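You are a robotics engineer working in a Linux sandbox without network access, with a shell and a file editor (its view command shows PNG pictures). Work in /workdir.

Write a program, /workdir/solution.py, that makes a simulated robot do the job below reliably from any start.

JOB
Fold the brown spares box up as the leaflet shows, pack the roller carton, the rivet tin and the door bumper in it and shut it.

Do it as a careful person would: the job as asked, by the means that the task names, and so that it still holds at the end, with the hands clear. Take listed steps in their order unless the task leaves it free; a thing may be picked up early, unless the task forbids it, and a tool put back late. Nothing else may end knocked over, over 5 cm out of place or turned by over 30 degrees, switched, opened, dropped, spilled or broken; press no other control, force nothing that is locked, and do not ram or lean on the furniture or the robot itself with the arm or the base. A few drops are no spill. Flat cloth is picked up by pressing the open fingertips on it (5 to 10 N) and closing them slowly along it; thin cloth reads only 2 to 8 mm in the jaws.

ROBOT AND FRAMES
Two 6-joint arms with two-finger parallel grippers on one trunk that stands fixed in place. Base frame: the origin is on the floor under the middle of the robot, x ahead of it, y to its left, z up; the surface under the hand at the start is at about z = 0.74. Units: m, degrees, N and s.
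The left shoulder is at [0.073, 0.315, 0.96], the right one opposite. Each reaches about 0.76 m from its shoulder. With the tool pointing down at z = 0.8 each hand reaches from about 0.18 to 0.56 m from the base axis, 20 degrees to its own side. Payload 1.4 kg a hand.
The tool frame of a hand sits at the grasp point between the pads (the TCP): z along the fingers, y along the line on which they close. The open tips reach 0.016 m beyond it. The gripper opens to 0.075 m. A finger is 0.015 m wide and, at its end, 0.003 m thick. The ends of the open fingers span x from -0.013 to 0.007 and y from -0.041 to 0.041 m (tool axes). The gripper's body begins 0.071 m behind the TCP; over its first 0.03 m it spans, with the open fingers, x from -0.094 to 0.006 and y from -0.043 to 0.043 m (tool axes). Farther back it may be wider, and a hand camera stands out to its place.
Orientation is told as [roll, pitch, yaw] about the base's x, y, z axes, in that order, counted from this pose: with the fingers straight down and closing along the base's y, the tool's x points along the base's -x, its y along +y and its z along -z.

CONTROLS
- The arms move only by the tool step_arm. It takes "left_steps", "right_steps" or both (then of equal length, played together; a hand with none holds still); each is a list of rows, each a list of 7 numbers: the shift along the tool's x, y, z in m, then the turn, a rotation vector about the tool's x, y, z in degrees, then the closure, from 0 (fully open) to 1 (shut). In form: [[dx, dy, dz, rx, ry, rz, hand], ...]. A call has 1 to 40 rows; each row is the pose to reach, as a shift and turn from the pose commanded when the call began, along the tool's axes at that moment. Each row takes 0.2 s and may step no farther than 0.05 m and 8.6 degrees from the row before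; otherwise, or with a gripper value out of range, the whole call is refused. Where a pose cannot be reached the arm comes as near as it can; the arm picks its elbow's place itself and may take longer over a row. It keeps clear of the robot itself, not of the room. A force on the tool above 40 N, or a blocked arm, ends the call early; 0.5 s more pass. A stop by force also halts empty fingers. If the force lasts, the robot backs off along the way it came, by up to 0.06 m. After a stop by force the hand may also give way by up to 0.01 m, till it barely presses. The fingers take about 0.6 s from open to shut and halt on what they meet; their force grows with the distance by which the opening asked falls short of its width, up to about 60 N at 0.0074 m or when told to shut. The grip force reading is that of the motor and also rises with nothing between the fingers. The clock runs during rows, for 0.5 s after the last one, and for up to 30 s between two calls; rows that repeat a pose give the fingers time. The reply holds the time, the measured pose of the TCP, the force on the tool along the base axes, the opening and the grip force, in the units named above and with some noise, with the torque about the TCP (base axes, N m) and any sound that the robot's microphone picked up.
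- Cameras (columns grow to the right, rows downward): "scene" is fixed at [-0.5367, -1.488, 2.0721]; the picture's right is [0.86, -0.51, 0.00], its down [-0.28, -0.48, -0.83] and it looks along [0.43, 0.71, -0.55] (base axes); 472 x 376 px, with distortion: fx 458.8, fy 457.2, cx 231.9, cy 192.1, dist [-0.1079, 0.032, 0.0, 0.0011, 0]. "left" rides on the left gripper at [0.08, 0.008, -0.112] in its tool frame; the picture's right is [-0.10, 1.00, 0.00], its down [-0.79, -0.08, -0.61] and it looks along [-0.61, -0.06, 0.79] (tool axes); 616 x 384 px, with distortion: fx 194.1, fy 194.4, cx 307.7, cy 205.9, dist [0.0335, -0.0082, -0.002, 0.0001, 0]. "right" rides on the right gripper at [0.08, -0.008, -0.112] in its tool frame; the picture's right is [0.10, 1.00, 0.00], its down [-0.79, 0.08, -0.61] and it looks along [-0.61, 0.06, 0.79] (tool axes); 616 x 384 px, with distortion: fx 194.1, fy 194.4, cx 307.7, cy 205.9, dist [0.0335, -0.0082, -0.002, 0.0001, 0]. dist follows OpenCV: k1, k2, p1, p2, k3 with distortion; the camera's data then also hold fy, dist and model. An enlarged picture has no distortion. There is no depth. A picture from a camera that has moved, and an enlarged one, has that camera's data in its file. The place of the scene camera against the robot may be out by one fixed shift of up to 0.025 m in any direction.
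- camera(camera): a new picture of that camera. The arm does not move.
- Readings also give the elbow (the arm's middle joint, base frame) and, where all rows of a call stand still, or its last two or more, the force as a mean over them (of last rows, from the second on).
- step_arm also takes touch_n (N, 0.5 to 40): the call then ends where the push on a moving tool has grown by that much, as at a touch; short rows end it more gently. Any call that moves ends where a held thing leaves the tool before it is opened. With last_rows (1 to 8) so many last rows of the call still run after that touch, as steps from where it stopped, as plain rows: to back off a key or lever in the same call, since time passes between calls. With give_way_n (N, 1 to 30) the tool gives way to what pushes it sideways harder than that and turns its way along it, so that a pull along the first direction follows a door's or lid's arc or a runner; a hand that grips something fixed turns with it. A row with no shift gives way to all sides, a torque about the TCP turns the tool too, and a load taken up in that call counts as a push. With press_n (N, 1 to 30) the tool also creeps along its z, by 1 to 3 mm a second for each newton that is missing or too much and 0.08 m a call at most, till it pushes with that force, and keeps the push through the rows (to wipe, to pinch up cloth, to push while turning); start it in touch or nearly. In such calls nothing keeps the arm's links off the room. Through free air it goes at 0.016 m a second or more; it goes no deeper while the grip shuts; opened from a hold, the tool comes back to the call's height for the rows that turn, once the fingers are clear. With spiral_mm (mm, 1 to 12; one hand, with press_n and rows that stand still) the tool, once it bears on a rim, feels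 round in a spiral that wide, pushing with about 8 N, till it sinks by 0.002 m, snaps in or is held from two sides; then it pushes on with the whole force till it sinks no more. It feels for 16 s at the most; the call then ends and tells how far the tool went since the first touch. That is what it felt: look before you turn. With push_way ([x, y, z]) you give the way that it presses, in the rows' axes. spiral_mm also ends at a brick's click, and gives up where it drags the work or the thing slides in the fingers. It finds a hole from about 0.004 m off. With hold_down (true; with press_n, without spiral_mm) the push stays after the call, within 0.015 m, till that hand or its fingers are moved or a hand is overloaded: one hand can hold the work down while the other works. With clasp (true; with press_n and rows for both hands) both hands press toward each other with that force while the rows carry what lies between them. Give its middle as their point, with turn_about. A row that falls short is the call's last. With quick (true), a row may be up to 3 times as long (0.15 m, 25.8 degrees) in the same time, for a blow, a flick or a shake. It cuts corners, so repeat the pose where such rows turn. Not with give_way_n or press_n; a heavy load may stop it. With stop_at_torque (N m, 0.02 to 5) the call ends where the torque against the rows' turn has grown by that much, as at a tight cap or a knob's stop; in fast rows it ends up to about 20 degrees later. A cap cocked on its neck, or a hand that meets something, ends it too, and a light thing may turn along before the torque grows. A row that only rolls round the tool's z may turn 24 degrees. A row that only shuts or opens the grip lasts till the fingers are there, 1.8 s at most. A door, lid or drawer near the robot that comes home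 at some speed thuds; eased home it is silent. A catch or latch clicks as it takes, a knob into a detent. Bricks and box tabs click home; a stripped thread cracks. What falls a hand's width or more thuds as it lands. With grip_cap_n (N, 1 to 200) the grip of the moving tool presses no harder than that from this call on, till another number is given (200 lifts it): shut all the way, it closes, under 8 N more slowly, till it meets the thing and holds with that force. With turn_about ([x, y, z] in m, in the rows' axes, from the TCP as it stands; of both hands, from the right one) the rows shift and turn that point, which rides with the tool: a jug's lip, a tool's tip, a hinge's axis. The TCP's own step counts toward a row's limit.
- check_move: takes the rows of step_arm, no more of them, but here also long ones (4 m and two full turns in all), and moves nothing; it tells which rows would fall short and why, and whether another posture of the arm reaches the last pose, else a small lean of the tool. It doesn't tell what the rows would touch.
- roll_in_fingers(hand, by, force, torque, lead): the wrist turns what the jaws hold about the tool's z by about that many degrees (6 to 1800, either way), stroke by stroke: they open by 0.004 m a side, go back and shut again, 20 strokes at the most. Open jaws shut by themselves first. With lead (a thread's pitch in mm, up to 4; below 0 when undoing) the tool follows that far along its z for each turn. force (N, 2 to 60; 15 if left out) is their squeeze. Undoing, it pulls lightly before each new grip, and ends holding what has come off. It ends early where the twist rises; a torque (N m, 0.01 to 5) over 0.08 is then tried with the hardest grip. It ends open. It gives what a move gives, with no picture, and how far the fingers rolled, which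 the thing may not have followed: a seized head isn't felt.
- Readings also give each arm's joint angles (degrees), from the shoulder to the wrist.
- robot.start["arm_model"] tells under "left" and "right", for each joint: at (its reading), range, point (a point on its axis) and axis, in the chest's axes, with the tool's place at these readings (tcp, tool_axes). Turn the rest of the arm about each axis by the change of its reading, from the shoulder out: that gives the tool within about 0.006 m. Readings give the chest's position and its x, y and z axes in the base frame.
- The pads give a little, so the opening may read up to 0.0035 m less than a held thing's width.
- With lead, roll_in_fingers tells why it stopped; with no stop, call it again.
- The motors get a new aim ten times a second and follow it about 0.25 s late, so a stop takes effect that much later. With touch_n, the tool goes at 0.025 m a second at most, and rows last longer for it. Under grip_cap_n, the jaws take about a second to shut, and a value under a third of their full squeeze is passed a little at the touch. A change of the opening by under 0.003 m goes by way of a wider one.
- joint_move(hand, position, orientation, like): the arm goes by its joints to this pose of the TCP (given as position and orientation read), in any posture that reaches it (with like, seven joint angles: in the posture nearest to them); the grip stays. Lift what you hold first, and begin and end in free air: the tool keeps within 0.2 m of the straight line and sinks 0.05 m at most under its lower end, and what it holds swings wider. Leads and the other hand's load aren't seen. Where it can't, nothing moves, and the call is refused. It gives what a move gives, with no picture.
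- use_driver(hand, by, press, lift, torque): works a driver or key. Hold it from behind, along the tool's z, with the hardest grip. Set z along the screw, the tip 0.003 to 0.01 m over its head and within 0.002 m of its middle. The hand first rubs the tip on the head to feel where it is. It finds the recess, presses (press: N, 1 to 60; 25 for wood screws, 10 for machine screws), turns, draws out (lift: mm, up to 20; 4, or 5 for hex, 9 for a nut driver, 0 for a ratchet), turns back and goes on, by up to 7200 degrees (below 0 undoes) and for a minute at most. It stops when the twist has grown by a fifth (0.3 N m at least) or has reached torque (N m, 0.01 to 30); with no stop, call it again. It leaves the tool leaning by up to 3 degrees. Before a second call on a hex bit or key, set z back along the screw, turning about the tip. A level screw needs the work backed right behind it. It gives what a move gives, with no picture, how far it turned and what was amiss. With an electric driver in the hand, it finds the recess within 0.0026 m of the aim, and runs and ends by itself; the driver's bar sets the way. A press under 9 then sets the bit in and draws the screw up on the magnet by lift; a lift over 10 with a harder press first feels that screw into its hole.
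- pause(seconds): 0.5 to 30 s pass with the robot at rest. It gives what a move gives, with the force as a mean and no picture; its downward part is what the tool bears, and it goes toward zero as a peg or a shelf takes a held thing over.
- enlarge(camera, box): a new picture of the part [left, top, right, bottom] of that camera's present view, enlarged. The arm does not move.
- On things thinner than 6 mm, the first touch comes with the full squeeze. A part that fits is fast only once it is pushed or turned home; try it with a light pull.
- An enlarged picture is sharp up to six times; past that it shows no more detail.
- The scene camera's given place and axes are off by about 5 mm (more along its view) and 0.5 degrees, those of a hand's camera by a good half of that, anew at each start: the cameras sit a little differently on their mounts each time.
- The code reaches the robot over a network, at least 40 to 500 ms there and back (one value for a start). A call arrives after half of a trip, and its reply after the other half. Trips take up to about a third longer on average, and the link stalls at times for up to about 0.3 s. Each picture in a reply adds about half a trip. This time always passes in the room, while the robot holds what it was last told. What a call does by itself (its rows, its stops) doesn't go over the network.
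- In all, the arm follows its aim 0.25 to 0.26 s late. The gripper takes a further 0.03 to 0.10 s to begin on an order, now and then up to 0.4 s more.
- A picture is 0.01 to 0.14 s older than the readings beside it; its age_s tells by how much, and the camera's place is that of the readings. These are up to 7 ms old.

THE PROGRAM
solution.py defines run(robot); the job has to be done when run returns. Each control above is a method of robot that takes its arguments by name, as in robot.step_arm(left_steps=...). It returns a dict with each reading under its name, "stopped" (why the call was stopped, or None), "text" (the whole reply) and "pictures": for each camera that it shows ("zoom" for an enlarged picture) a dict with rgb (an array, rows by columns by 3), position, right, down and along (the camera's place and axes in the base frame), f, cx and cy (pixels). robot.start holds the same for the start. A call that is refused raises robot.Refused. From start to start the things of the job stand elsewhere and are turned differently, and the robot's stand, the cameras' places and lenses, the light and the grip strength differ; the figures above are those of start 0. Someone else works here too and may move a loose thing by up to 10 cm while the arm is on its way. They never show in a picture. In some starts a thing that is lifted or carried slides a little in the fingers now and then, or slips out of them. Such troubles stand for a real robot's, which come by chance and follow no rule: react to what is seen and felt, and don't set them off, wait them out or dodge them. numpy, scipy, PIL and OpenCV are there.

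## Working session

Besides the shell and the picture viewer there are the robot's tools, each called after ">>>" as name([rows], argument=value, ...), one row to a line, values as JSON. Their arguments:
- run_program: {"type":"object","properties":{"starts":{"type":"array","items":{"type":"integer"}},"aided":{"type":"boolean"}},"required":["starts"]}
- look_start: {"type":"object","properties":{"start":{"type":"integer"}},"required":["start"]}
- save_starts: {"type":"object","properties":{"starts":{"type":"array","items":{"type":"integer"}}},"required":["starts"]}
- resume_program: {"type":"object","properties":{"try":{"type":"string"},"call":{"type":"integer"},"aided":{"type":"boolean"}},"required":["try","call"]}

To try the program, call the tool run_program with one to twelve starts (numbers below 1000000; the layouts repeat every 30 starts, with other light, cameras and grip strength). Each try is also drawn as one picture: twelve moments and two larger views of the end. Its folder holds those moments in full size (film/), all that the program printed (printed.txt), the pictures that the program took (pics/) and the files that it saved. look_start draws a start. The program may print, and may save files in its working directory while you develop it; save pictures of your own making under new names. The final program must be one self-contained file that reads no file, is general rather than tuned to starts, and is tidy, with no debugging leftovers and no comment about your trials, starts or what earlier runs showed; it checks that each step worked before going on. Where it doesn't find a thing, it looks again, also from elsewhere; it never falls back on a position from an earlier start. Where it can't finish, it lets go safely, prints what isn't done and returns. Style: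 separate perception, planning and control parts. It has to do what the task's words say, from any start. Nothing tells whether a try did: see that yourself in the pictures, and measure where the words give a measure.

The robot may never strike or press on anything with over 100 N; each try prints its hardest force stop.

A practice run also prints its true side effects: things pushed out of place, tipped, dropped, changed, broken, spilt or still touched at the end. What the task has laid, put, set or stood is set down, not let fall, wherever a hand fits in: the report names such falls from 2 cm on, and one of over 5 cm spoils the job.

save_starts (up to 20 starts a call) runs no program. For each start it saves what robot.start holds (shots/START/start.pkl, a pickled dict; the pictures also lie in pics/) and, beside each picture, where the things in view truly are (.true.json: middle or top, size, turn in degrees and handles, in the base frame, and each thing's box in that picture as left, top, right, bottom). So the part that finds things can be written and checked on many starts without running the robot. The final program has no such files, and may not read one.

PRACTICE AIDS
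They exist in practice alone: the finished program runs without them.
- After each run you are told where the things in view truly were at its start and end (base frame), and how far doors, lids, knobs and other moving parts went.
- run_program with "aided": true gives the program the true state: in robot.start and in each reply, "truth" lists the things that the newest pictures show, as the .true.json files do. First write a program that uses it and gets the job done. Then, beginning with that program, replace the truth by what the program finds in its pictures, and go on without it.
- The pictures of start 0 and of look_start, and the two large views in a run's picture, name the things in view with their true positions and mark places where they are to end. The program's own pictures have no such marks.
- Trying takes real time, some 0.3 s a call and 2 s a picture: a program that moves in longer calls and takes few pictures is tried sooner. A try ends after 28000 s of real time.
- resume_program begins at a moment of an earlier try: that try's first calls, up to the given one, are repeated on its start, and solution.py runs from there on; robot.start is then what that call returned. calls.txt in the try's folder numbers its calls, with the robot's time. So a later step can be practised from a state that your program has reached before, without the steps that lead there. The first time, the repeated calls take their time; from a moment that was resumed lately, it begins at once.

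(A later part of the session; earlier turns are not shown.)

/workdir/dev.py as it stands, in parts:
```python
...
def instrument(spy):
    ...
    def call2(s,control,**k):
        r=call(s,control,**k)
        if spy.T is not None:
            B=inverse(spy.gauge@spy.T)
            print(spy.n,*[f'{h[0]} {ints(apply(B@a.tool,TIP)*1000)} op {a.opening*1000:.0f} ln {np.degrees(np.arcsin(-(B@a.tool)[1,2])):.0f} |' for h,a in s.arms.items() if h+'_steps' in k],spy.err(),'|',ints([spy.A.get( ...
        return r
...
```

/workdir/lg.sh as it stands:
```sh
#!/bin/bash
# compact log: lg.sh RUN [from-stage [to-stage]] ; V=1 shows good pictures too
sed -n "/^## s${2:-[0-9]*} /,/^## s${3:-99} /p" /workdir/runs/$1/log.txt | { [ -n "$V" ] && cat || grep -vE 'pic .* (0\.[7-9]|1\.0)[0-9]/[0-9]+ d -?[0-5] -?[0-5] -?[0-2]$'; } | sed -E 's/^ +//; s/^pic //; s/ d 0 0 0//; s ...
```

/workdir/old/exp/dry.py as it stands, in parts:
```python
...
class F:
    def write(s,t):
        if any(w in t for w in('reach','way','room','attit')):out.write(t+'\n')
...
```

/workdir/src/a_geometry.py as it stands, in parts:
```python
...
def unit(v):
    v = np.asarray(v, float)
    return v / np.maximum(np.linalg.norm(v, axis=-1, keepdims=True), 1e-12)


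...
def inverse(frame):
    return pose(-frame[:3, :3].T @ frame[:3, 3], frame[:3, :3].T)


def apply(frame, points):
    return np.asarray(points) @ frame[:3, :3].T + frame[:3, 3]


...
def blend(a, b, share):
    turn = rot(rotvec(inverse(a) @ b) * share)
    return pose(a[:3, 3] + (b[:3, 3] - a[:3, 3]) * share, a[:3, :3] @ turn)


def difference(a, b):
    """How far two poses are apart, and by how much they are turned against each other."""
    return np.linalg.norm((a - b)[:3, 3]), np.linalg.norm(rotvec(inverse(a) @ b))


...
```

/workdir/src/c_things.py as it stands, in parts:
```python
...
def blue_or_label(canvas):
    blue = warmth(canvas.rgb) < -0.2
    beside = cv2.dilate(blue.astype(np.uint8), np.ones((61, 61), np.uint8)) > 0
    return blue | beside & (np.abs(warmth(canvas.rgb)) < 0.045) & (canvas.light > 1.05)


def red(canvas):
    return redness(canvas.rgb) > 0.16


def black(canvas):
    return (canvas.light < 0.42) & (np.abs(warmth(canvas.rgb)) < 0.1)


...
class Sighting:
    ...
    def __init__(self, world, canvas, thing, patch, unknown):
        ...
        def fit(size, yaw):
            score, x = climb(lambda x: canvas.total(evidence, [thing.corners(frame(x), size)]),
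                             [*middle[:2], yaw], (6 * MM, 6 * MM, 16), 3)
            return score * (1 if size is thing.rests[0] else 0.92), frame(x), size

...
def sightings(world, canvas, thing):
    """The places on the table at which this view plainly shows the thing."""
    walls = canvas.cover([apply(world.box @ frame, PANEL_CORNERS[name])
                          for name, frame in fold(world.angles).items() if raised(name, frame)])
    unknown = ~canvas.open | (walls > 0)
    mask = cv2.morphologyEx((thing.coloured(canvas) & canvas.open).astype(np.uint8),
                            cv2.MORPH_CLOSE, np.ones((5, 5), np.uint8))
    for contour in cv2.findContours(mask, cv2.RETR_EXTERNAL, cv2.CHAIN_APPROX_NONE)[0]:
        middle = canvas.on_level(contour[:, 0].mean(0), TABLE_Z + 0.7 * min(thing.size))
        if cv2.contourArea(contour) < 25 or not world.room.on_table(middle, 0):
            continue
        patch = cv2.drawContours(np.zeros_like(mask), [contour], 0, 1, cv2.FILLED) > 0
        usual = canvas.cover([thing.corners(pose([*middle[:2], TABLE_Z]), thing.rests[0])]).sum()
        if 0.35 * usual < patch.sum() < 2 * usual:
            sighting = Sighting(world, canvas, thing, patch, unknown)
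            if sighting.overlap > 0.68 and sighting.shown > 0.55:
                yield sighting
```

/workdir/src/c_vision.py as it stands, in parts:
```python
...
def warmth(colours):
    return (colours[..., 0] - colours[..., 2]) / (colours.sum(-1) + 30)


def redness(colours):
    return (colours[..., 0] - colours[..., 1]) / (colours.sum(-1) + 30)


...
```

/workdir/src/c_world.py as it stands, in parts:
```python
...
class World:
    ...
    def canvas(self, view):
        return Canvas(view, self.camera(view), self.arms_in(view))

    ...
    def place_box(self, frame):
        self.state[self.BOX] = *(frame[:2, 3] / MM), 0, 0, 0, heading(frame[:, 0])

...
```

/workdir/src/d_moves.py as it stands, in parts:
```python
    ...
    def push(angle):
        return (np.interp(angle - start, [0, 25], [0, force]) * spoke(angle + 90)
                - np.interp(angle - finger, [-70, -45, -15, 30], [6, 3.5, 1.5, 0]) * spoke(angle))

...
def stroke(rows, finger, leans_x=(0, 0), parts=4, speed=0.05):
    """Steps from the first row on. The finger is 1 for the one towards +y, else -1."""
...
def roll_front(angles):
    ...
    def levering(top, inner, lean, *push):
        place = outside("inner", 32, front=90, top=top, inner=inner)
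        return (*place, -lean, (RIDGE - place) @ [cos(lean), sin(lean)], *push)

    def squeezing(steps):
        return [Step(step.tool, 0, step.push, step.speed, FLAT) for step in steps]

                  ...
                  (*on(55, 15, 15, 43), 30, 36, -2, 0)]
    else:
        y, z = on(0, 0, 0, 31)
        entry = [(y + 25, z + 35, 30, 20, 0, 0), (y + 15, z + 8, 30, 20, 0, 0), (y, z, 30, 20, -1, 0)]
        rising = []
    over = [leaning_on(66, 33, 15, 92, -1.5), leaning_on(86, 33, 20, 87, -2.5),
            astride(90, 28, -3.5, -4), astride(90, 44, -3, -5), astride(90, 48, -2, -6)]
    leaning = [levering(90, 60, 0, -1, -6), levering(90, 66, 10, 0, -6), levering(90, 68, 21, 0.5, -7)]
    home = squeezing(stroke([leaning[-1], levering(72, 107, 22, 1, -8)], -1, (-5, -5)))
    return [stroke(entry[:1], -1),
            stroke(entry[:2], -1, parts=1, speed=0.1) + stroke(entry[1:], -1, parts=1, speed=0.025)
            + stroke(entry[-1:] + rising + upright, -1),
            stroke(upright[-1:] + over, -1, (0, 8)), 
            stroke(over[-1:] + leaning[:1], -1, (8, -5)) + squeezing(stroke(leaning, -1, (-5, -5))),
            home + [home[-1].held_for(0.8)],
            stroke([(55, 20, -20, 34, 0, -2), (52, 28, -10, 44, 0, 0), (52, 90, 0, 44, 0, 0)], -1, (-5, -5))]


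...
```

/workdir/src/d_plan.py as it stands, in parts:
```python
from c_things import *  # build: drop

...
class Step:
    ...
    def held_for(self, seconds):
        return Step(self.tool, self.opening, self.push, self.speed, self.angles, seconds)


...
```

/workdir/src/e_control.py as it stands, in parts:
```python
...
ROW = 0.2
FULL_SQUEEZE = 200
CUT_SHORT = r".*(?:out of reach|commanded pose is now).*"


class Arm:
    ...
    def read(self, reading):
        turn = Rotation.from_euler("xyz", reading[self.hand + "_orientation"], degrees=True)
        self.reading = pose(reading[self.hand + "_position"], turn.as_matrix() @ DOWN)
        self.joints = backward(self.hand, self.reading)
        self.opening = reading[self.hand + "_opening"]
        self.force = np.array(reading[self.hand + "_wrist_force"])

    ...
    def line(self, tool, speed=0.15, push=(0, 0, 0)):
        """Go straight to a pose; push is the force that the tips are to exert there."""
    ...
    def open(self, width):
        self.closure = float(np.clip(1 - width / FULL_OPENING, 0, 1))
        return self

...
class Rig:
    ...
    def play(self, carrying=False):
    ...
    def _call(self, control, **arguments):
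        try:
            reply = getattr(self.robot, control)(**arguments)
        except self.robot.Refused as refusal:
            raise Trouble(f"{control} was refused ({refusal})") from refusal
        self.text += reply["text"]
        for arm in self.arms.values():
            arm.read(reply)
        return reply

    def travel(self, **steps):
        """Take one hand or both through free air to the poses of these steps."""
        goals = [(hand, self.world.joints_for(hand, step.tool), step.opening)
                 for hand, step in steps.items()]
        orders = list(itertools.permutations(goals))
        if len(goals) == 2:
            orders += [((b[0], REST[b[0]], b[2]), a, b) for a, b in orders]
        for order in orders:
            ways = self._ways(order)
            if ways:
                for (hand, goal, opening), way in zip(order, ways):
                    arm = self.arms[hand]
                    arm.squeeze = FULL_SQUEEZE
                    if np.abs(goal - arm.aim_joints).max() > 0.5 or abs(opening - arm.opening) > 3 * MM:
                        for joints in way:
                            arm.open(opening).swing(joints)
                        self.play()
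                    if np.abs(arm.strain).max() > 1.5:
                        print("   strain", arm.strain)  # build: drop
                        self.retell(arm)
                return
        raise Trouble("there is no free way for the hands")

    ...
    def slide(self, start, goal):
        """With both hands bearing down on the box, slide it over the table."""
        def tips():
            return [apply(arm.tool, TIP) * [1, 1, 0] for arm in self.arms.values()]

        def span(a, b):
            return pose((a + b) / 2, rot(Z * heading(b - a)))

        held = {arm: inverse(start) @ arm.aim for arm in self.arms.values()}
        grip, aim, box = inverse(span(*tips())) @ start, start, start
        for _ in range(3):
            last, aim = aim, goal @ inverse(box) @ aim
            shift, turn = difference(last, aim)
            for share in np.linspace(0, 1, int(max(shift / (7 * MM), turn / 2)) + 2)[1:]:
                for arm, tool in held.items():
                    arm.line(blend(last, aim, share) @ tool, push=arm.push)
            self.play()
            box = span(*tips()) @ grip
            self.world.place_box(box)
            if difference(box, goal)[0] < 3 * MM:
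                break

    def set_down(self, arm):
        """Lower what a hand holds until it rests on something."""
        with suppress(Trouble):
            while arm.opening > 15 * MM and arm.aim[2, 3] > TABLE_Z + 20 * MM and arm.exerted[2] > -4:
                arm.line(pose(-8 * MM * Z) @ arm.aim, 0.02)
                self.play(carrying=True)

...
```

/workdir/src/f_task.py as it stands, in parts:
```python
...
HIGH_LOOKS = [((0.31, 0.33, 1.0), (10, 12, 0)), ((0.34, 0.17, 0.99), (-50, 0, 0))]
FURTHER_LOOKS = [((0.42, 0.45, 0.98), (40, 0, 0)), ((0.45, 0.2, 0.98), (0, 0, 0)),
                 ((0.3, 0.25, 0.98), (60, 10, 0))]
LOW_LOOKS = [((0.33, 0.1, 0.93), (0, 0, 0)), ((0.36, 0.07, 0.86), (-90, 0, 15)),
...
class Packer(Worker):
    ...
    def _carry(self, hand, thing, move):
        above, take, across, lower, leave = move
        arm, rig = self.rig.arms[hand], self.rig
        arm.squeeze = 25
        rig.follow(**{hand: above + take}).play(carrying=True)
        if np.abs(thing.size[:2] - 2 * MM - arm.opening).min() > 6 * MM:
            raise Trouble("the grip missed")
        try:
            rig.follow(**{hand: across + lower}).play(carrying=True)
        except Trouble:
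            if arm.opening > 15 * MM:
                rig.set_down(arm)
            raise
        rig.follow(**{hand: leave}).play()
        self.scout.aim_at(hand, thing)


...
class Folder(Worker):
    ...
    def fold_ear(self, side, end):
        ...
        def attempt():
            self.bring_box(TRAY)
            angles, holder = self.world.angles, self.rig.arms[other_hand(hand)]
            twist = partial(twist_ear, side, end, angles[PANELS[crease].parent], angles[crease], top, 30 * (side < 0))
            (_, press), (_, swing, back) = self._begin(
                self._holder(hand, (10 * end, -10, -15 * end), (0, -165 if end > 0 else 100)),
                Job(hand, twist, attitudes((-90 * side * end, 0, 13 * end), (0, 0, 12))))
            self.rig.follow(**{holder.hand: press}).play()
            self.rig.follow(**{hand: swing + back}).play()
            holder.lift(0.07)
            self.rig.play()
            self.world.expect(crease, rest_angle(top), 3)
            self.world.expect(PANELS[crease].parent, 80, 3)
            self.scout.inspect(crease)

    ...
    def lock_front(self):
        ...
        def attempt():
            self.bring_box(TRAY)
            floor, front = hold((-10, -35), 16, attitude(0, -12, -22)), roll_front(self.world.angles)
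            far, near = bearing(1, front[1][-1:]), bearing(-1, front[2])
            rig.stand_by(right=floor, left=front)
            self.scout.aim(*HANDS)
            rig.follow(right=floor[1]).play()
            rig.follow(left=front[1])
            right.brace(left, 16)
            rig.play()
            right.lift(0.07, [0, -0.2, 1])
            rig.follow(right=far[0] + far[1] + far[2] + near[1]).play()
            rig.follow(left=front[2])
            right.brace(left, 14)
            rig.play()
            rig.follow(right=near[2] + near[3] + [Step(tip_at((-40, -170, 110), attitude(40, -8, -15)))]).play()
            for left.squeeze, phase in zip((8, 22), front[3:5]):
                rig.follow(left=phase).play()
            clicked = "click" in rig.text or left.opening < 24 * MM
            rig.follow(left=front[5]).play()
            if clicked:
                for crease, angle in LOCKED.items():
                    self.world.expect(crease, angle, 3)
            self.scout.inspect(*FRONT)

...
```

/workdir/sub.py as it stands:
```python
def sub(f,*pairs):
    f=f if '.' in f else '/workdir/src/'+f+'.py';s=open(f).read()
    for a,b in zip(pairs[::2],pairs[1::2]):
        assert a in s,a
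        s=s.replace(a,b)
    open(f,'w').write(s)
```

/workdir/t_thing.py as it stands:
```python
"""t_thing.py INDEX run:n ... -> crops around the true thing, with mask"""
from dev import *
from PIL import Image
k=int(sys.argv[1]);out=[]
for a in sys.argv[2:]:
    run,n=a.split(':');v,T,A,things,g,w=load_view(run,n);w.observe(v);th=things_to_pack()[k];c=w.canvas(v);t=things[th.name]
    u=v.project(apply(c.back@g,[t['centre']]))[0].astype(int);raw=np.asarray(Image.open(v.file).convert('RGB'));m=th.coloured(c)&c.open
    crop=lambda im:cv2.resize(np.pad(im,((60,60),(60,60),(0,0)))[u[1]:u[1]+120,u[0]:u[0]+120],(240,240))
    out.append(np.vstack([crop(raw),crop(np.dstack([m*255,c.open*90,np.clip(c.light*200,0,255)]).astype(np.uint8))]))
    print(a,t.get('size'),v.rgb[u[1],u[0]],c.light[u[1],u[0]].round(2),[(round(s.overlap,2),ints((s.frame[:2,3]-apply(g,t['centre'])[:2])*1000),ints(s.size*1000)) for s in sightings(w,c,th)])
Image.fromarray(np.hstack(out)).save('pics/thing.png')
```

View /workdir/pics/thing.png

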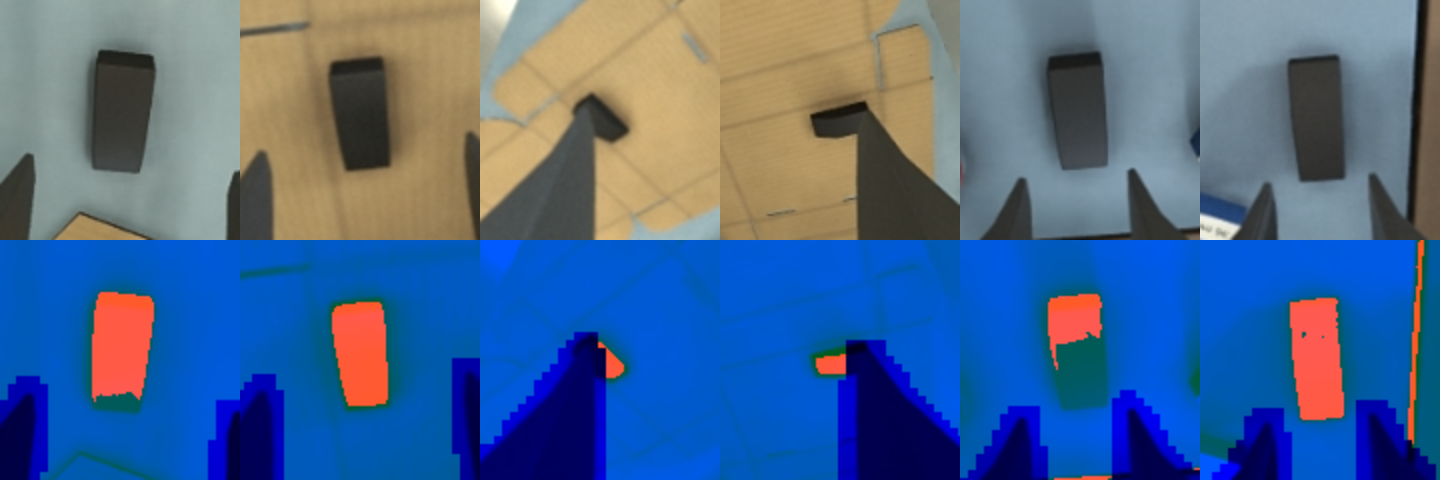

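```bash
cd /workdir && python - <<'E'
from sub import sub
sub('c_things','''    return blue | beside & (np.abs(warmth(canvas.rgb)) < 0.045) & (canvas.light > 1.05)
''','''    return [blue | beside & (np.abs(warmth(canvas.rgb)) < 0.045) & (canvas.light > 1.05)]
''','return redness(canvas.rgb) > 0.16','return [redness(canvas.rgb) > 0.16]',
'return (canvas.light < 0.42) & (np.abs(warmth(canvas.rgb)) < 0.1)','return [(canvas.light < level) & (np.abs(warmth(canvas.rgb)) < 0.12) for level in (0.45, 0.62)]',
'else 0.92)','else 0.86)',
'''    mask = cv2.morphologyEx((thing.coloured(canvas) & canvas.open).astype(np.uint8),
                            cv2.MORPH_CLOSE, np.ones((5, 5), np.uint8))
    for contour in cv2.findContours(mask, cv2.RETR_EXTERNAL, cv2.CHAIN_APPROX_NONE)[0]:
''','''    contours = []
    for mask in thing.coloured(canvas):
        mask = cv2.morphologyEx((mask & canvas.open).astype(np.uint8), cv2.MORPH_CLOSE, np.ones((5, 5), np.uint8))
        contours += cv2.findContours(mask, cv2.RETR_EXTERNAL, cv2.CHAIN_APPROX_NONE)[0]
    for contour in contours:
''')
s=open('src/e_control.py').read()
a=s.index('        held = {arm: inverse(start)');b=s.index('    def set_down')
s=s[:a]+'''        def to_go(tool):
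            return apply(goal @ tool, TIP) - apply(self.world.box @ tool, TIP)

        held = {arm: inverse(start) @ arm.aim for arm in self.arms.values()}
        grip, (shift, turn) = inverse(span(*tips())) @ start, difference(start, goal)
        for arm, tool in held.items():
            arm.line(arm.aim, 0.02, arm.push - SLIDING_FRICTION * arm.push[2] * unit(to_go(tool)))
        for share in np.linspace(0, 1, int(max(shift / (7 * MM), turn / 2)) + 2)[1:]:
            for arm, tool in held.items():
                arm.line(blend(start, goal, share) @ tool, push=arm.push)
        for rounds_left in (2, 1, 0):
            self.play()
            self.world.place_box(span(*tips()) @ grip)
            if rounds_left and max(np.linalg.norm(to_go(tool)) for tool in held.values()) > 4 * MM:
                for arm, tool in held.items():
                    arm.line(arm.aim, 0.01, arm.push + np.clip(220 * to_go(tool), -2.5, 2.5))

'''+s[b:]
s=s.replace('FULL_SQUEEZE = 200\n','FULL_SQUEEZE = 200\nSLIDING_FRICTION = 0.5\n').replace('.max() > 1.5','.max() > 2')
open('src/e_control.py','w').write(s)
sub('f_task','FURTHER_LOOKS = [((0.42, 0.45, 0.98), (40, 0, 0)), ((0.45, 0.2, 0.98), (0, 0, 0)),\n                 ((0.3','FURTHER_LOOKS = [((0.3, 0.13, 0.97), (0, 0, 0)), ((0.42, 0.45, 0.98), (40, 0, 0)),\n                 ((0.45, 0.2, 0.98), (0, 0, 0)), ((0.3',
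'np.abs(thing.size[:2] - 2 * MM','np.abs(thing.size - 1 * MM','(0, -165 if end > 0 else 100))','(0, -165 if end > 0 else 100), 12)',
'''            clicked = "click" in rig.text or left.opening < 24 * MM
''','''            clicked = "click" in rig.text
''')
sub('d_moves','''levering(72, 107, 22, 1, -8)], -1, (-5, -5)))
''','''levering(72, 107, 22, 1, -8)], -1, (-5, -5)))
    seated = (67.5, 20, -4, 10.4, 0, -8)
    home += [home[-1].held_for(0.6)] + squeezing(stroke([levering(72, 107, 22, 1, -8), seated], -1, (-5, -5), 8))
''','home + [home[-1].held_for(0.8)],','home,','[(55, 20, -20, 34, 0, -2), (52, 28, -10, 44, 0, 0), (52, 90, 0, 44, 0, 0)]','[(66, 20, -4, 13.4, 0, -8), (52, 24, 0, 42, 0, 0), (52, 90, 0, 42, 0, 0)]')
sub('dev.py','''            B=inverse(spy.gauge@spy.T)
''','''            B=inverse(spy.gauge@spy.T);keep={a:a.told for a in s.arms.values()}
            for h,a in s.arms.items():
                if h+'_steps' in k:a.told=a.queue[len(k[h+'_steps'])-1][0]
''','''        return r
    World''','''            for a in keep:a.told=keep[a]
        return r
    World''')
E
python t_thing.py 2 063_start3:43 063_start3:51 063_start3:36 063_start3:40 063_start9:53 063_start24:54 063_start14:165 063_start14:169| sed 's/np.float64//g'; N=11 python dry.py 14
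```

```text
  STOPPED lock the front wall locking the front wall did not work
14 cpu 28 s 432 calls 150 pics 82 {'sliding the box': 3, 'g the front wall': 4} {'start:joint l': 13, 'front wall:arms': 14}
Traceback (most recent call last):
  File "/workdir/t_thing.py", line 9, in <module>
    out.append(np.vstack([crop(raw),crop(np.dstack([m*255,c.open*90,np.clip(c.light*200,0,255)]).astype(np.uint8))]))
                                         ~~~~~~~~~^^^^^^^^^^^^^^^^^^^^^^^^^^^^^^^^^^^^^^^^^^^^^^
    return _nx.concatenate(arrs, 2)
           ~~~~~~~~~~~~~~~^^^^^^^^^
ValueError: all the input array dimensions except for the concatenation axis must match exactly, but along dimension 0, the array at index 0 has size 2 and the array at index 1 has size 384
```

>>> run_program(starts=[24,14,3,9], aided=true)

```text
start 24: the program ran to its end; ended at 283 s after 115 calls; force stops 0; side effects: none; picture: runs/064_start24/film.png
truly, at the start (base frame, m): brown spares box middle [0.443, 0.001, 0.741], turned -176.0 degrees; roller carton middle [0.434, 0.289, 0.751], turned -118.0 degrees; brown spares box inside top [0.443, 0.0, 0.743], turned -176.0 degrees; rivet tin middle [0.554, 0.323, 0.75], turned -109.0 degrees; door bumper middle [0.408, -0.417, 0.75], turned 85.0 degrees; brown spares box right front ear middle [0.319, 0.096, 0.741], turned to -0.0 degrees (shut 90.0, open 0.0); brown spares box wall top middle [0.435, 0.134, 0.741], turned to -0.0 degrees (shut 90.0, open 0.0); brown spares box inner wall middle [0.433, 0.164, 0.741], turned to -0.0 degrees (shut 90.0, open 0.0); brown spares box front wall middle [0.437, 0.104, 0.741], turned to -0.0 degrees (shut 90.0, open 0.0); brown spares box right side middle [0.325,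 -0.006, 0.741], turned to 0.0 degrees (shut 90.0, open 0.0); brown spares box right back ear middle [0.332, -0.109, 0.741], turned to 0.0 degrees (shut 90.0, open 0.0); brown spares box right lid wing middle [0.35, -0.21, 0.741], turned to 0.0 degrees (shut 90.0, open 0.0); brown spares box back wall middle [0.45, -0.102, 0.741], turned to -0.0 degrees (shut 90.0, open 0.0); brown spares box left front ear middle [0.554, 0.111, 0.741], turned to -0.0 degrees (shut 90.0, open 0.0); brown spares box lid middle [0.457, -0.2, 0.741], turned to 0.0 degrees (shut 90.0, open 0.0); brown spares box left side middle [0.561, 0.009, 0.741], turned to 0.0 degrees (shut 90.0, open 0.0)
truly, at the end (base frame, m): brown spares box middle [0.384, -0.021, 0.741], turned -179.0 degrees; roller carton middle [0.434, 0.289, 0.751], turned -118.0 degrees; brown spares box inside top [0.384, -0.023, 0.743], turned -179.0 degrees; rivet tin middle [0.554, 0.323, 0.75], turned -109.0 degrees; door bumper middle [0.374, 0.384, 0.75], turned 0.0 degrees; brown spares box lid flap middle [0.388, -0.316, 0.742], turned to 0.1 degrees (shut 90.0, open 0.0); brown spares box right lid wing middle [0.28, -0.227, 0.742], turned to 0.1 degrees (shut 90.0, open 0.0); brown spares box lid middle [0.387, -0.222, 0.741], turned to -0.0 degrees (shut 90.0, open 0.0); brown spares box inner wall middle [0.382, 0.141, 0.747], turned to 8.0 degrees (shut 90.0, open 0.0); brown spares box right back ear middle [0.268, -0.125, 0.746], turned to 0.1 degrees (shut 90.0, open 0.0); brown spares box left lid wing middle [0.494, -0.224, 0.742], turned to 0.2 degrees (shut 90.0, open 0.0); brown spares box back wall middle [0.386, -0.124, 0.742], turned to 0.0 degrees (shut 90.0, open 0.0); brown spares box wall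 top middle [0.383, 0.112, 0.742], turned to 3.6 degrees (shut 90.0, open 0.0); brown spares box left back ear middle [0.482, -0.122, 0.768], turned to -1.1 degrees (shut 90.0, open 0.0); brown spares box right front ear middle [0.266, 0.08, 0.746], turned to 0.0 degrees (shut 90.0, open 0.0); brown spares box front wall middle [0.383, 0.082, 0.742], turned to 0.0 degrees (shut 90.0, open 0.0)
truly, parts that move: brown spares box right front ear turns from 90 (shut) to 0 (open) degrees: -0 at the start, -0 to 0.1 on the way, 0 at the end; brown spares box wall top turns from 90 (shut) to 0 (open) degrees: -0 at the start, -0 to 13.4 on the way, 3.6 at the end; brown spares box inner wall turns from 90 (shut) to 0 (open) degrees: -0 at the start, -0 to 26.6 on the way, 8 at the end; brown spares box front wall turns from 90 (shut) to 0 (open) degrees: -0 at the start, -0.2 to 0.1 on the way, 0 at the end; brown spares box right side turns from 90 (shut) to 0 (open) degrees: 0 at the start, 0 to 29.4 on the way, 10.4 at the end; brown spares box right back ear turns from 90 (shut) to 0 (open) degrees: 0 at the start, 0 to 0.1 on the way, 0.1 at the end; brown spares box right lid wing turns from 90 (shut) to 0 (open) degrees: 0 at the start, 0 to 0.1 on the way, 0.1 at the end; brown spares box back wall turns from 90 (shut) to 0 (open) degrees: -0 at the start, -0.1 to 0.1 on the way, 0 at the end
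folding the side-: a move was cut short (left hand out of reach, approached as far as the arm can: row 4 (row 4: the arm would meet the robot's body; short by 0.003 m and 1.0 degrees))
STOPPED at 4 fold the sides folding the side-

start 14: the program ran to its end; ended at 521 s after 186 calls; force stops 0; side effects: none; picture: runs/064_start14/film.png
truly, at the start (base frame, m): brown spares box middle [0.346, -0.064, 0.741], turned -168.0 degrees; roller carton middle [0.268, 0.272, 0.751], turned -161.0 degrees; brown spares box inside top [0.347, -0.065, 0.743], turned -168.0 degrees; rivet tin middle [0.545, 0.264, 0.75], turned -122.0 degrees; door bumper middle [0.304, -0.447, 0.75], turned -24.0 degrees; brown spares box back wall middle [0.367, -0.165, 0.741], turned to -0.0 degrees (shut 90.0, open 0.0); brown spares box lid middle [0.387, -0.261, 0.741], turned to 0.0 degrees (shut 90.0, open 0.0); brown spares box right back ear middle [0.252, -0.188, 0.741], turned to 0.0 degrees (shut 90.0, open 0.0); brown spares box left back ear middle [0.483, -0.14, 0.741], turned to 0.0 degrees (shut 90.0, open 0.0); brown spares box right lid wing middle [0.283, -0.286, 0.741], turned to 0.0 degrees (shut 90.0, open 0.0); brown spares box left lid wing middle [0.493, -0.242, 0.741], turned to 0.0 degrees (shut 90.0, open 0.0); brown spares box right side middle [0.231, -0.087, 0.741], turned to 0.0 degrees (shut 90.0, open 0.0); brown spares box left side middle [0.462, -0.04, 0.741], turned to 0.0 degrees (shut 90.0, open 0.0); leaflet middle [0.605, -0.095, 0.885], turned -91.0 degrees; brown spares box inner wall middle [0.314, 0.096, 0.741], turned to -0.0 degrees (shut 90.0, open 0.0); brown spares box wall top middle [0.32, 0.067, 0.741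], turned to -0.0 degrees (shut 90.0, open 0.0)
truly, at the end (base frame, m): brown spares box middle [0.348, -0.01, 0.741], turned -180.0 degrees; roller carton middle [0.268, 0.272, 0.751], turned -161.0 degrees; brown spares box inside top [0.348, -0.012, 0.743], turned -180.0 degrees; rivet tin middle [0.545, 0.264, 0.75], turned -122.0 degrees; door bumper middle [0.424, 0.309, 0.75], turned 91.0 degrees; brown spares box lid flap middle [0.35, -0.305, 0.742], turned to 0.2 degrees (shut 90.0, open 0.0); brown spares box lid middle [0.349, -0.211, 0.742], turned to -0.0 degrees (shut 90.0, open 0.0); brown spares box right lid wing middle [0.242, -0.215, 0.742], turned to 0.2 degrees (shut 90.0, open 0.0); brown spares box wall top middle [0.348, 0.097, 0.787], turned to 56.4 degrees (shut 90.0, open 0.0); brown spares box left lid wing middle [0.457, -0.214, 0.742], turned to 0.3 degrees (shut 90.0, open 0.0); brown spares box inner wall middle [0.348, 0.073, 0.803], turned to 42.6 degrees (shut 90.0, open 0.0); brown spares box right back ear middle [0.281, -0.085, 0.773], turned to 87.2 degrees (shut 90.0, open 0.0); brown spares box back wall middle [0.349, -0.113, 0.742], turned to 0.0 degrees (shut 90.0, open 0.0); brown spares box front wall middle [0.348, 0.083, 0.763], turned to 53.0 degrees (shut 90.0, open 0.0); brown spares box left back ear middle [0.416, -0.084, 0.773], turned to 87.0 degrees (shut 90.0, open 0.0); brown spares box right front ear middle [0.28, 0.068, 0.773], turned to 79.9 degrees (shut 90.0, open 0.0)
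truly, parts that move: brown spares box back wall turns from 90 (shut) to 0 (open) degrees: -0 at the start, -1.3 to 3 on the way, 0 at the end; brown spares box lid turns from 90 (shut) to 0 (open) degrees: 0 at the start, -0.2 to 3 on the way, -0 at the end; brown spares box right back ear turns from 90 (shut) to 0 (open) degrees: 0 at the start, -1.4 to 151 on the way, 87.2 at the end; brown spares box left back ear turns from 90 (shut) to 0 (open) degrees: 0 at the start, -2.9 to 150.9 on the way, 87 at the end; brown spares box right lid wing turns from 90 (shut) to 0 (open) degrees: 0 at the start, 0 to 0.2 on the way, 0.2 at the end; brown spares box left lid wing turns from 90 (shut) to 0 (open) degrees: 0 at the start, 0 to 0.3 on the way, 0.3 at the end; brown spares box right side turns from 90 (shut) to 0 (open) degrees: 0 at the start, 0 to 135 on the way, 79.8 at the end; brown spares box left side turns from 90 (shut) to 0 (open) degrees: 0 at the start, 0 to 135.9 on the way, 80.5 at the end
STOPPED at 9 lock the front wall locking the front wall

start 3: the program ran to its end; ended at 556 s after 214 calls; force stops 0; side effects: none; picture: runs/064_start3/film.png
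truly, at the start (base frame, m): brown spares box middle [0.413, 0.033, 0.741], turned 161.0 degrees; roller carton middle [0.375, 0.374, 0.751], turned -55.0 degrees; brown spares box inside top [0.412, 0.032, 0.743], turned 161.0 degrees; rivet tin middle [0.466, 0.381, 0.75], turned -113.0 degrees; door bumper middle [0.359, -0.356, 0.75], turned -88.0 degrees; brown spares box right back ear middle [0.268, -0.026, 0.741], turned to 0.0 degrees (shut 90.0, open 0.0); brown spares box right lid wing middle [0.245, -0.126, 0.741], turned to 0.0 degrees (shut 90.0, open 0.0); brown spares box right front ear middle [0.334, 0.168, 0.741], turned to -0.0 degrees (shut 90.0, open 0.0); brown spares box back wall middle [0.379, -0.065, 0.741], turned to -0.0 degrees (shut 90.0, open 0.0); brown spares box lid middle [0.348, -0.157, 0.741], turned to -0.0 degrees (shut 90.0, open 0.0); brown spares box right side middle [0.301, 0.071, 0.741], turned to 0.0 degrees (shut 90.0, open 0.0); brown spares box inner wall middle [0.465, 0.187, 0.741], turned to -0.0 degrees (shut 90.0, open 0.0); brown spares box wall top middle [0.456, 0.159, 0.741], turned to -0.0 degrees (shut 90.0, open 0.0); brown spares box lid flap middle [0.317, -0.246, 0.741], turned to 0.0 degrees (shut 90.0, open 0.0); brown spares box front wall middle [0.446, 0.131, 0.741], turned to -0.0 degrees (shut 90.0, open 0.0); brown spares box left lid wing middle [0.448, -0.195, 0.741], turned to 0.0 degrees (shut 90.0, open 0.0)
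truly, at the end (base frame, m): brown spares box middle [0.362, -0.016, 0.741], turned 178.0 degrees; roller carton middle [0.375, 0.374, 0.751], turned -55.0 degrees; brown spares box inside top [0.362, -0.017, 0.743], turned 178.0 degrees; rivet tin middle [0.466, 0.381, 0.75], turned -113.0 degrees; door bumper middle [0.448, 0.281, 0.75], turned -180.0 degrees; brown spares box lid flap middle [0.35, -0.31, 0.742], turned to 0.2 degrees (shut 90.0, open 0.0); brown spares box lid middle [0.354, -0.217, 0.741], turned to -0.0 degrees (shut 90.0, open 0.0); brown spares box right lid wing middle [0.247, -0.216, 0.742], turned to 0.3 degrees (shut 90.0, open 0.0); brown spares box left lid wing middle [0.461, -0.224, 0.742], turned to 0.2 degrees (shut 90.0, open 0.0); brown spares box wall top middle [0.367, 0.091, 0.787], turned to 57.2 degrees (shut 90.0, open 0.0); brown spares box inner wall middle [0.366, 0.069, 0.805], turned to 34.3 degrees (shut 90.0, open 0.0); brown spares box right back ear middle [0.292, -0.088, 0.773], turned to 86.7 degrees (shut 90.0, open 0.0); brown spares box back wall middle [0.358, -0.119, 0.741], turned to 0.0 degrees (shut 90.0, open 0.0); brown spares box left back ear middle [0.426, -0.093, 0.772], turned to 87.3 degrees (shut 90.0, open 0.0); brown spares box front wall middle [0.366, 0.077, 0.763], turned to 53.4 degrees (shut 90.0, open 0.0); brown spares box right front ear middle [0.297, 0.066, 0.773], turned to 79.6 degrees (shut 90.0, open 0.0)
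truly, parts that move: brown spares box right back ear turns from 90 (shut) to 0 (open) degrees: 0 at the start, -0.2 to 151.4 on the way, 86.7 at the end; brown spares box right lid wing turns from 90 (shut) to 0 (open) degrees: 0 at the start, 0 to 0.3 on the way, 0.3 at the end; brown spares box right front ear turns from 90 (shut) to 0 (open) degrees: -0 at the start, -0.2 to 134.8 on the way, 79.6 at the end; brown spares box back wall turns from 90 (shut) to 0 (open) degrees: -0 at the start, -0.4 to 0.2 on the way, 0 at the end; brown spares box lid turns from 90 (shut) to 0 (open) degrees: -0 at the start, -0.2 to 0.3 on the way, -0 at the end; brown spares box right side turns from 90 (shut) to 0 (open) degrees: 0 at the start, 0 to 134 on the way, 79.1 at the end; brown spares box inner wall turns from 90 (shut) to 0 (open) degrees: -0 at the start, -0 to 63.5 on the way, 34.3 at the end; brown spares box wall top turns from 90 (shut) to 0 (open) degrees: -0 at the start, -0 to 98.1 on the way, 57.2 at the end
moving the door bumper aside: the door bumper is not where it was
   resumed after stopped in row 20 (left hand): the held thing left the tool; the commanded pose is now the measured one
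   strain [-1.5 -1.4  4.2 -3.1  1.  -1.6]
STOPPED at 9 lock the front wall locking the front wall

start 9: the program ran to its end; ended at 509 s after 197 calls; force stops 0; side effects: none; picture: runs/064_start9/film.png
truly, at the start (base frame, m): brown spares box middle [0.462, 0.027, 0.741], turned 170.0 degrees; roller carton middle [0.416, 0.302, 0.751], turned 56.0 degrees; brown spares box inside top [0.462, 0.025, 0.743], turned 170.0 degrees; rivet tin middle [0.606, 0.315, 0.75], turned -170.0 degrees; door bumper middle [0.403, -0.436, 0.75], turned -160.0 degrees; brown spares box right back ear middle [0.328, -0.054, 0.741], turned to 0.0 degrees (shut 90.0, open 0.0); brown spares box right front ear middle [0.364, 0.148, 0.741], turned to -0.0 degrees (shut 90.0, open 0.0); brown spares box right lid wing middle [0.32, -0.156, 0.741], turned to 0.0 degrees (shut 90.0, open 0.0); brown spares box back wall middle [0.444, -0.075, 0.741], turned to -0.0 degrees (shut 90.0, open 0.0); brown spares box lid middle [0.427, -0.172, 0.741], turned to 0.0 degrees (shut 90.0, open 0.0); brown spares box right side middle [0.346, 0.047, 0.741], turned to 0.0 degrees (shut 90.0, open 0.0); brown spares box inner wall middle [0.491, 0.187, 0.741], turned to -0.0 degrees (shut 90.0, open 0.0); brown spares box wall top middle [0.485, 0.158, 0.741], turned to -0.0 degrees (shut 90.0, open 0.0); brown spares box front wall middle [0.48, 0.128, 0.741], turned to -0.0 degrees (shut 90.0, open 0.0); brown spares box lid flap middle [0.41, -0.263, 0.741], turned to 0.0 degrees (shut 90.0, open 0.0); brown spares box left lid wing middle [0.532, -0.194, 0.741], turned to 0.0 degrees (shut 90.0, open 0.0)
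truly, at the end (base frame, m): brown spares box middle [0.369, -0.005, 0.741], turned 177.0 degrees; roller carton middle [0.416, 0.302, 0.751], turned 56.0 degrees; brown spares box inside top [0.369, -0.006, 0.743], turned 177.0 degrees; rivet tin middle [0.606, 0.315, 0.75], turned -170.0 degrees; door bumper middle [0.516, 0.285, 0.75], turned -90.0 degrees; brown spares box lid flap middle [0.355, -0.299, 0.742], turned to 1.3 degrees (shut 90.0, open 0.0); brown spares box lid middle [0.36, -0.206, 0.742], turned to -0.3 degrees (shut 90.0, open 0.0); brown spares box right lid wing middle [0.253, -0.204, 0.742], turned to 0.1 degrees (shut 90.0, open 0.0); brown spares box wall top middle [0.374, 0.103, 0.787], turned to 40.0 degrees (shut 90.0, open 0.0); brown spares box inner wall middle [0.373, 0.079, 0.801], turned to 64.4 degrees (shut 90.0, open 0.0); brown spares box left lid wing middle [0.467, -0.214, 0.742], turned to 0.2 degrees (shut 90.0, open 0.0); brown spares box right front ear middle [0.305, 0.077, 0.773], turned to 79.9 degrees (shut 90.0, open 0.0); brown spares box right back ear middle [0.298, -0.076, 0.773], turned to 87.6 degrees (shut 90.0, open 0.0); brown spares box front wall middle [0.374, 0.088, 0.763], turned to 53.2 degrees (shut 90.0, open 0.0); brown spares box back wall middle [0.364, -0.108, 0.742], turned to 0.2 degrees (shut 90.0, open 0.0); brown spares box left back ear middle [0.433, -0.083, 0.772], turned to 85.3 degrees (shut 90.0, open 0.0)
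truly, parts that move: brown spares box right back ear turns from 90 (shut) to 0 (open) degrees: 0 at the start, -0.8 to 151.4 on the way, 87.6 at the end; brown spares box right front ear turns from 90 (shut) to 0 (open) degrees: -0 at the start, -0.8 to 134.6 on the way, 79.9 at the end; brown spares box right lid wing turns from 90 (shut) to 0 (open) degrees: 0 at the start, 0 to 0.2 on the way, 0.1 at the end; brown spares box back wall turns from 90 (shut) to 0 (open) degrees: -0 at the start, -2.1 to 1.7 on the way, 0.2 at the end; brown spares box lid turns from 90 (shut) to 0 (open) degrees: 0 at the start, -2 to 1 on the way, -0.3 at the end; brown spares box right side turns from 90 (shut) to 0 (open) degrees: 0 at the start, 0 to 134.6 on the way, 79.6 at the end; brown spares box inner wall turns from 90 (shut) to 0 (open) degrees: -0 at the start, -0 to 113.6 on the way, 64.4 at the end; brown spares box wall top turns from 90 (shut) to 0 (open) degrees: -0 at the start, -0 to 71.5 on the way, 40 at the end
STOPPED at 9 lock the front wall locking the front wall
```

```bash
cd /workdir; for s in 24 14 3 9; do echo "== $s"; ./lg.sh 064_start$s 9; done
```

```text
== 24

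== 14
## s9 call 161;# locking front wall 161 t411;175 l 0.40/160 d 4 -7 0;176 r 0.53/148 d 4 4 -1;fit False box 348 -10 0 err 2 0 0.6 front=0/63 top=5/58 inner=7/44 side+=78/83 front ear+=78/85 side-=78/83 front ear-=79/85;box 348 -10 0 err 1 1 0.3 front=53/53 top=31/56 inner=69/43;roller carton 270 270 ov 0.86 sh 0.86 err 2 -2 2;rivet tin 543 262 ov 0.89 sh 0.89 err -2 -2 0;door bumper 422 307 ov 0.92 sh 0.92 err -2 -2 -2;!! STOPPED at 9 lock front wall locking front wall;
== 3
## s9 call 182;# locking front wall 182 t444;box 362 -16 -2 err 0 0 -0.0 front=48/53 top=90/57 inner=-1/34;box 362 -16 -2 err 1 0 0.1 front=51/53 top=86/57 inner=-2/34;rivet tin 467 380 ov 0.93 sh 0.81 err 1 -1 0;door bumper 447 277 ov 0.78 sh 0.89 err -1 -4 -4;roller carton 379 374 ov 0.81 sh 0.81 err 4 0 -1;!! STOPPED at 9 lock front wall locking front wall;
== 9
## s9 call 172;# locking front wall 172 t399;186 l 0.06/118 d 1 0 0;187 r 0.13/146 d -1 1 0;fit False box 369 -2 -3 err 6 -17 0.8 front=0/86 top=5/43 inner=6/93 side+=77/87 front ear+=78/89 side-=77/87 front ear-=82/89;box 369 -4 -3 err 2 1 0.0 front=51/53 top=51/40 inner=52/64;roller carton 419 301 ov 0.92 sh 0.92 err 3 -1 0;rivet tin 607 313 ov 0.90 sh 0.90 err 1 -2 0;door bumper 516 281 ov 0.88 sh 0.90 err 0 -4 6;!! STOPPED at 9 lock front wall locking front wall;
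```

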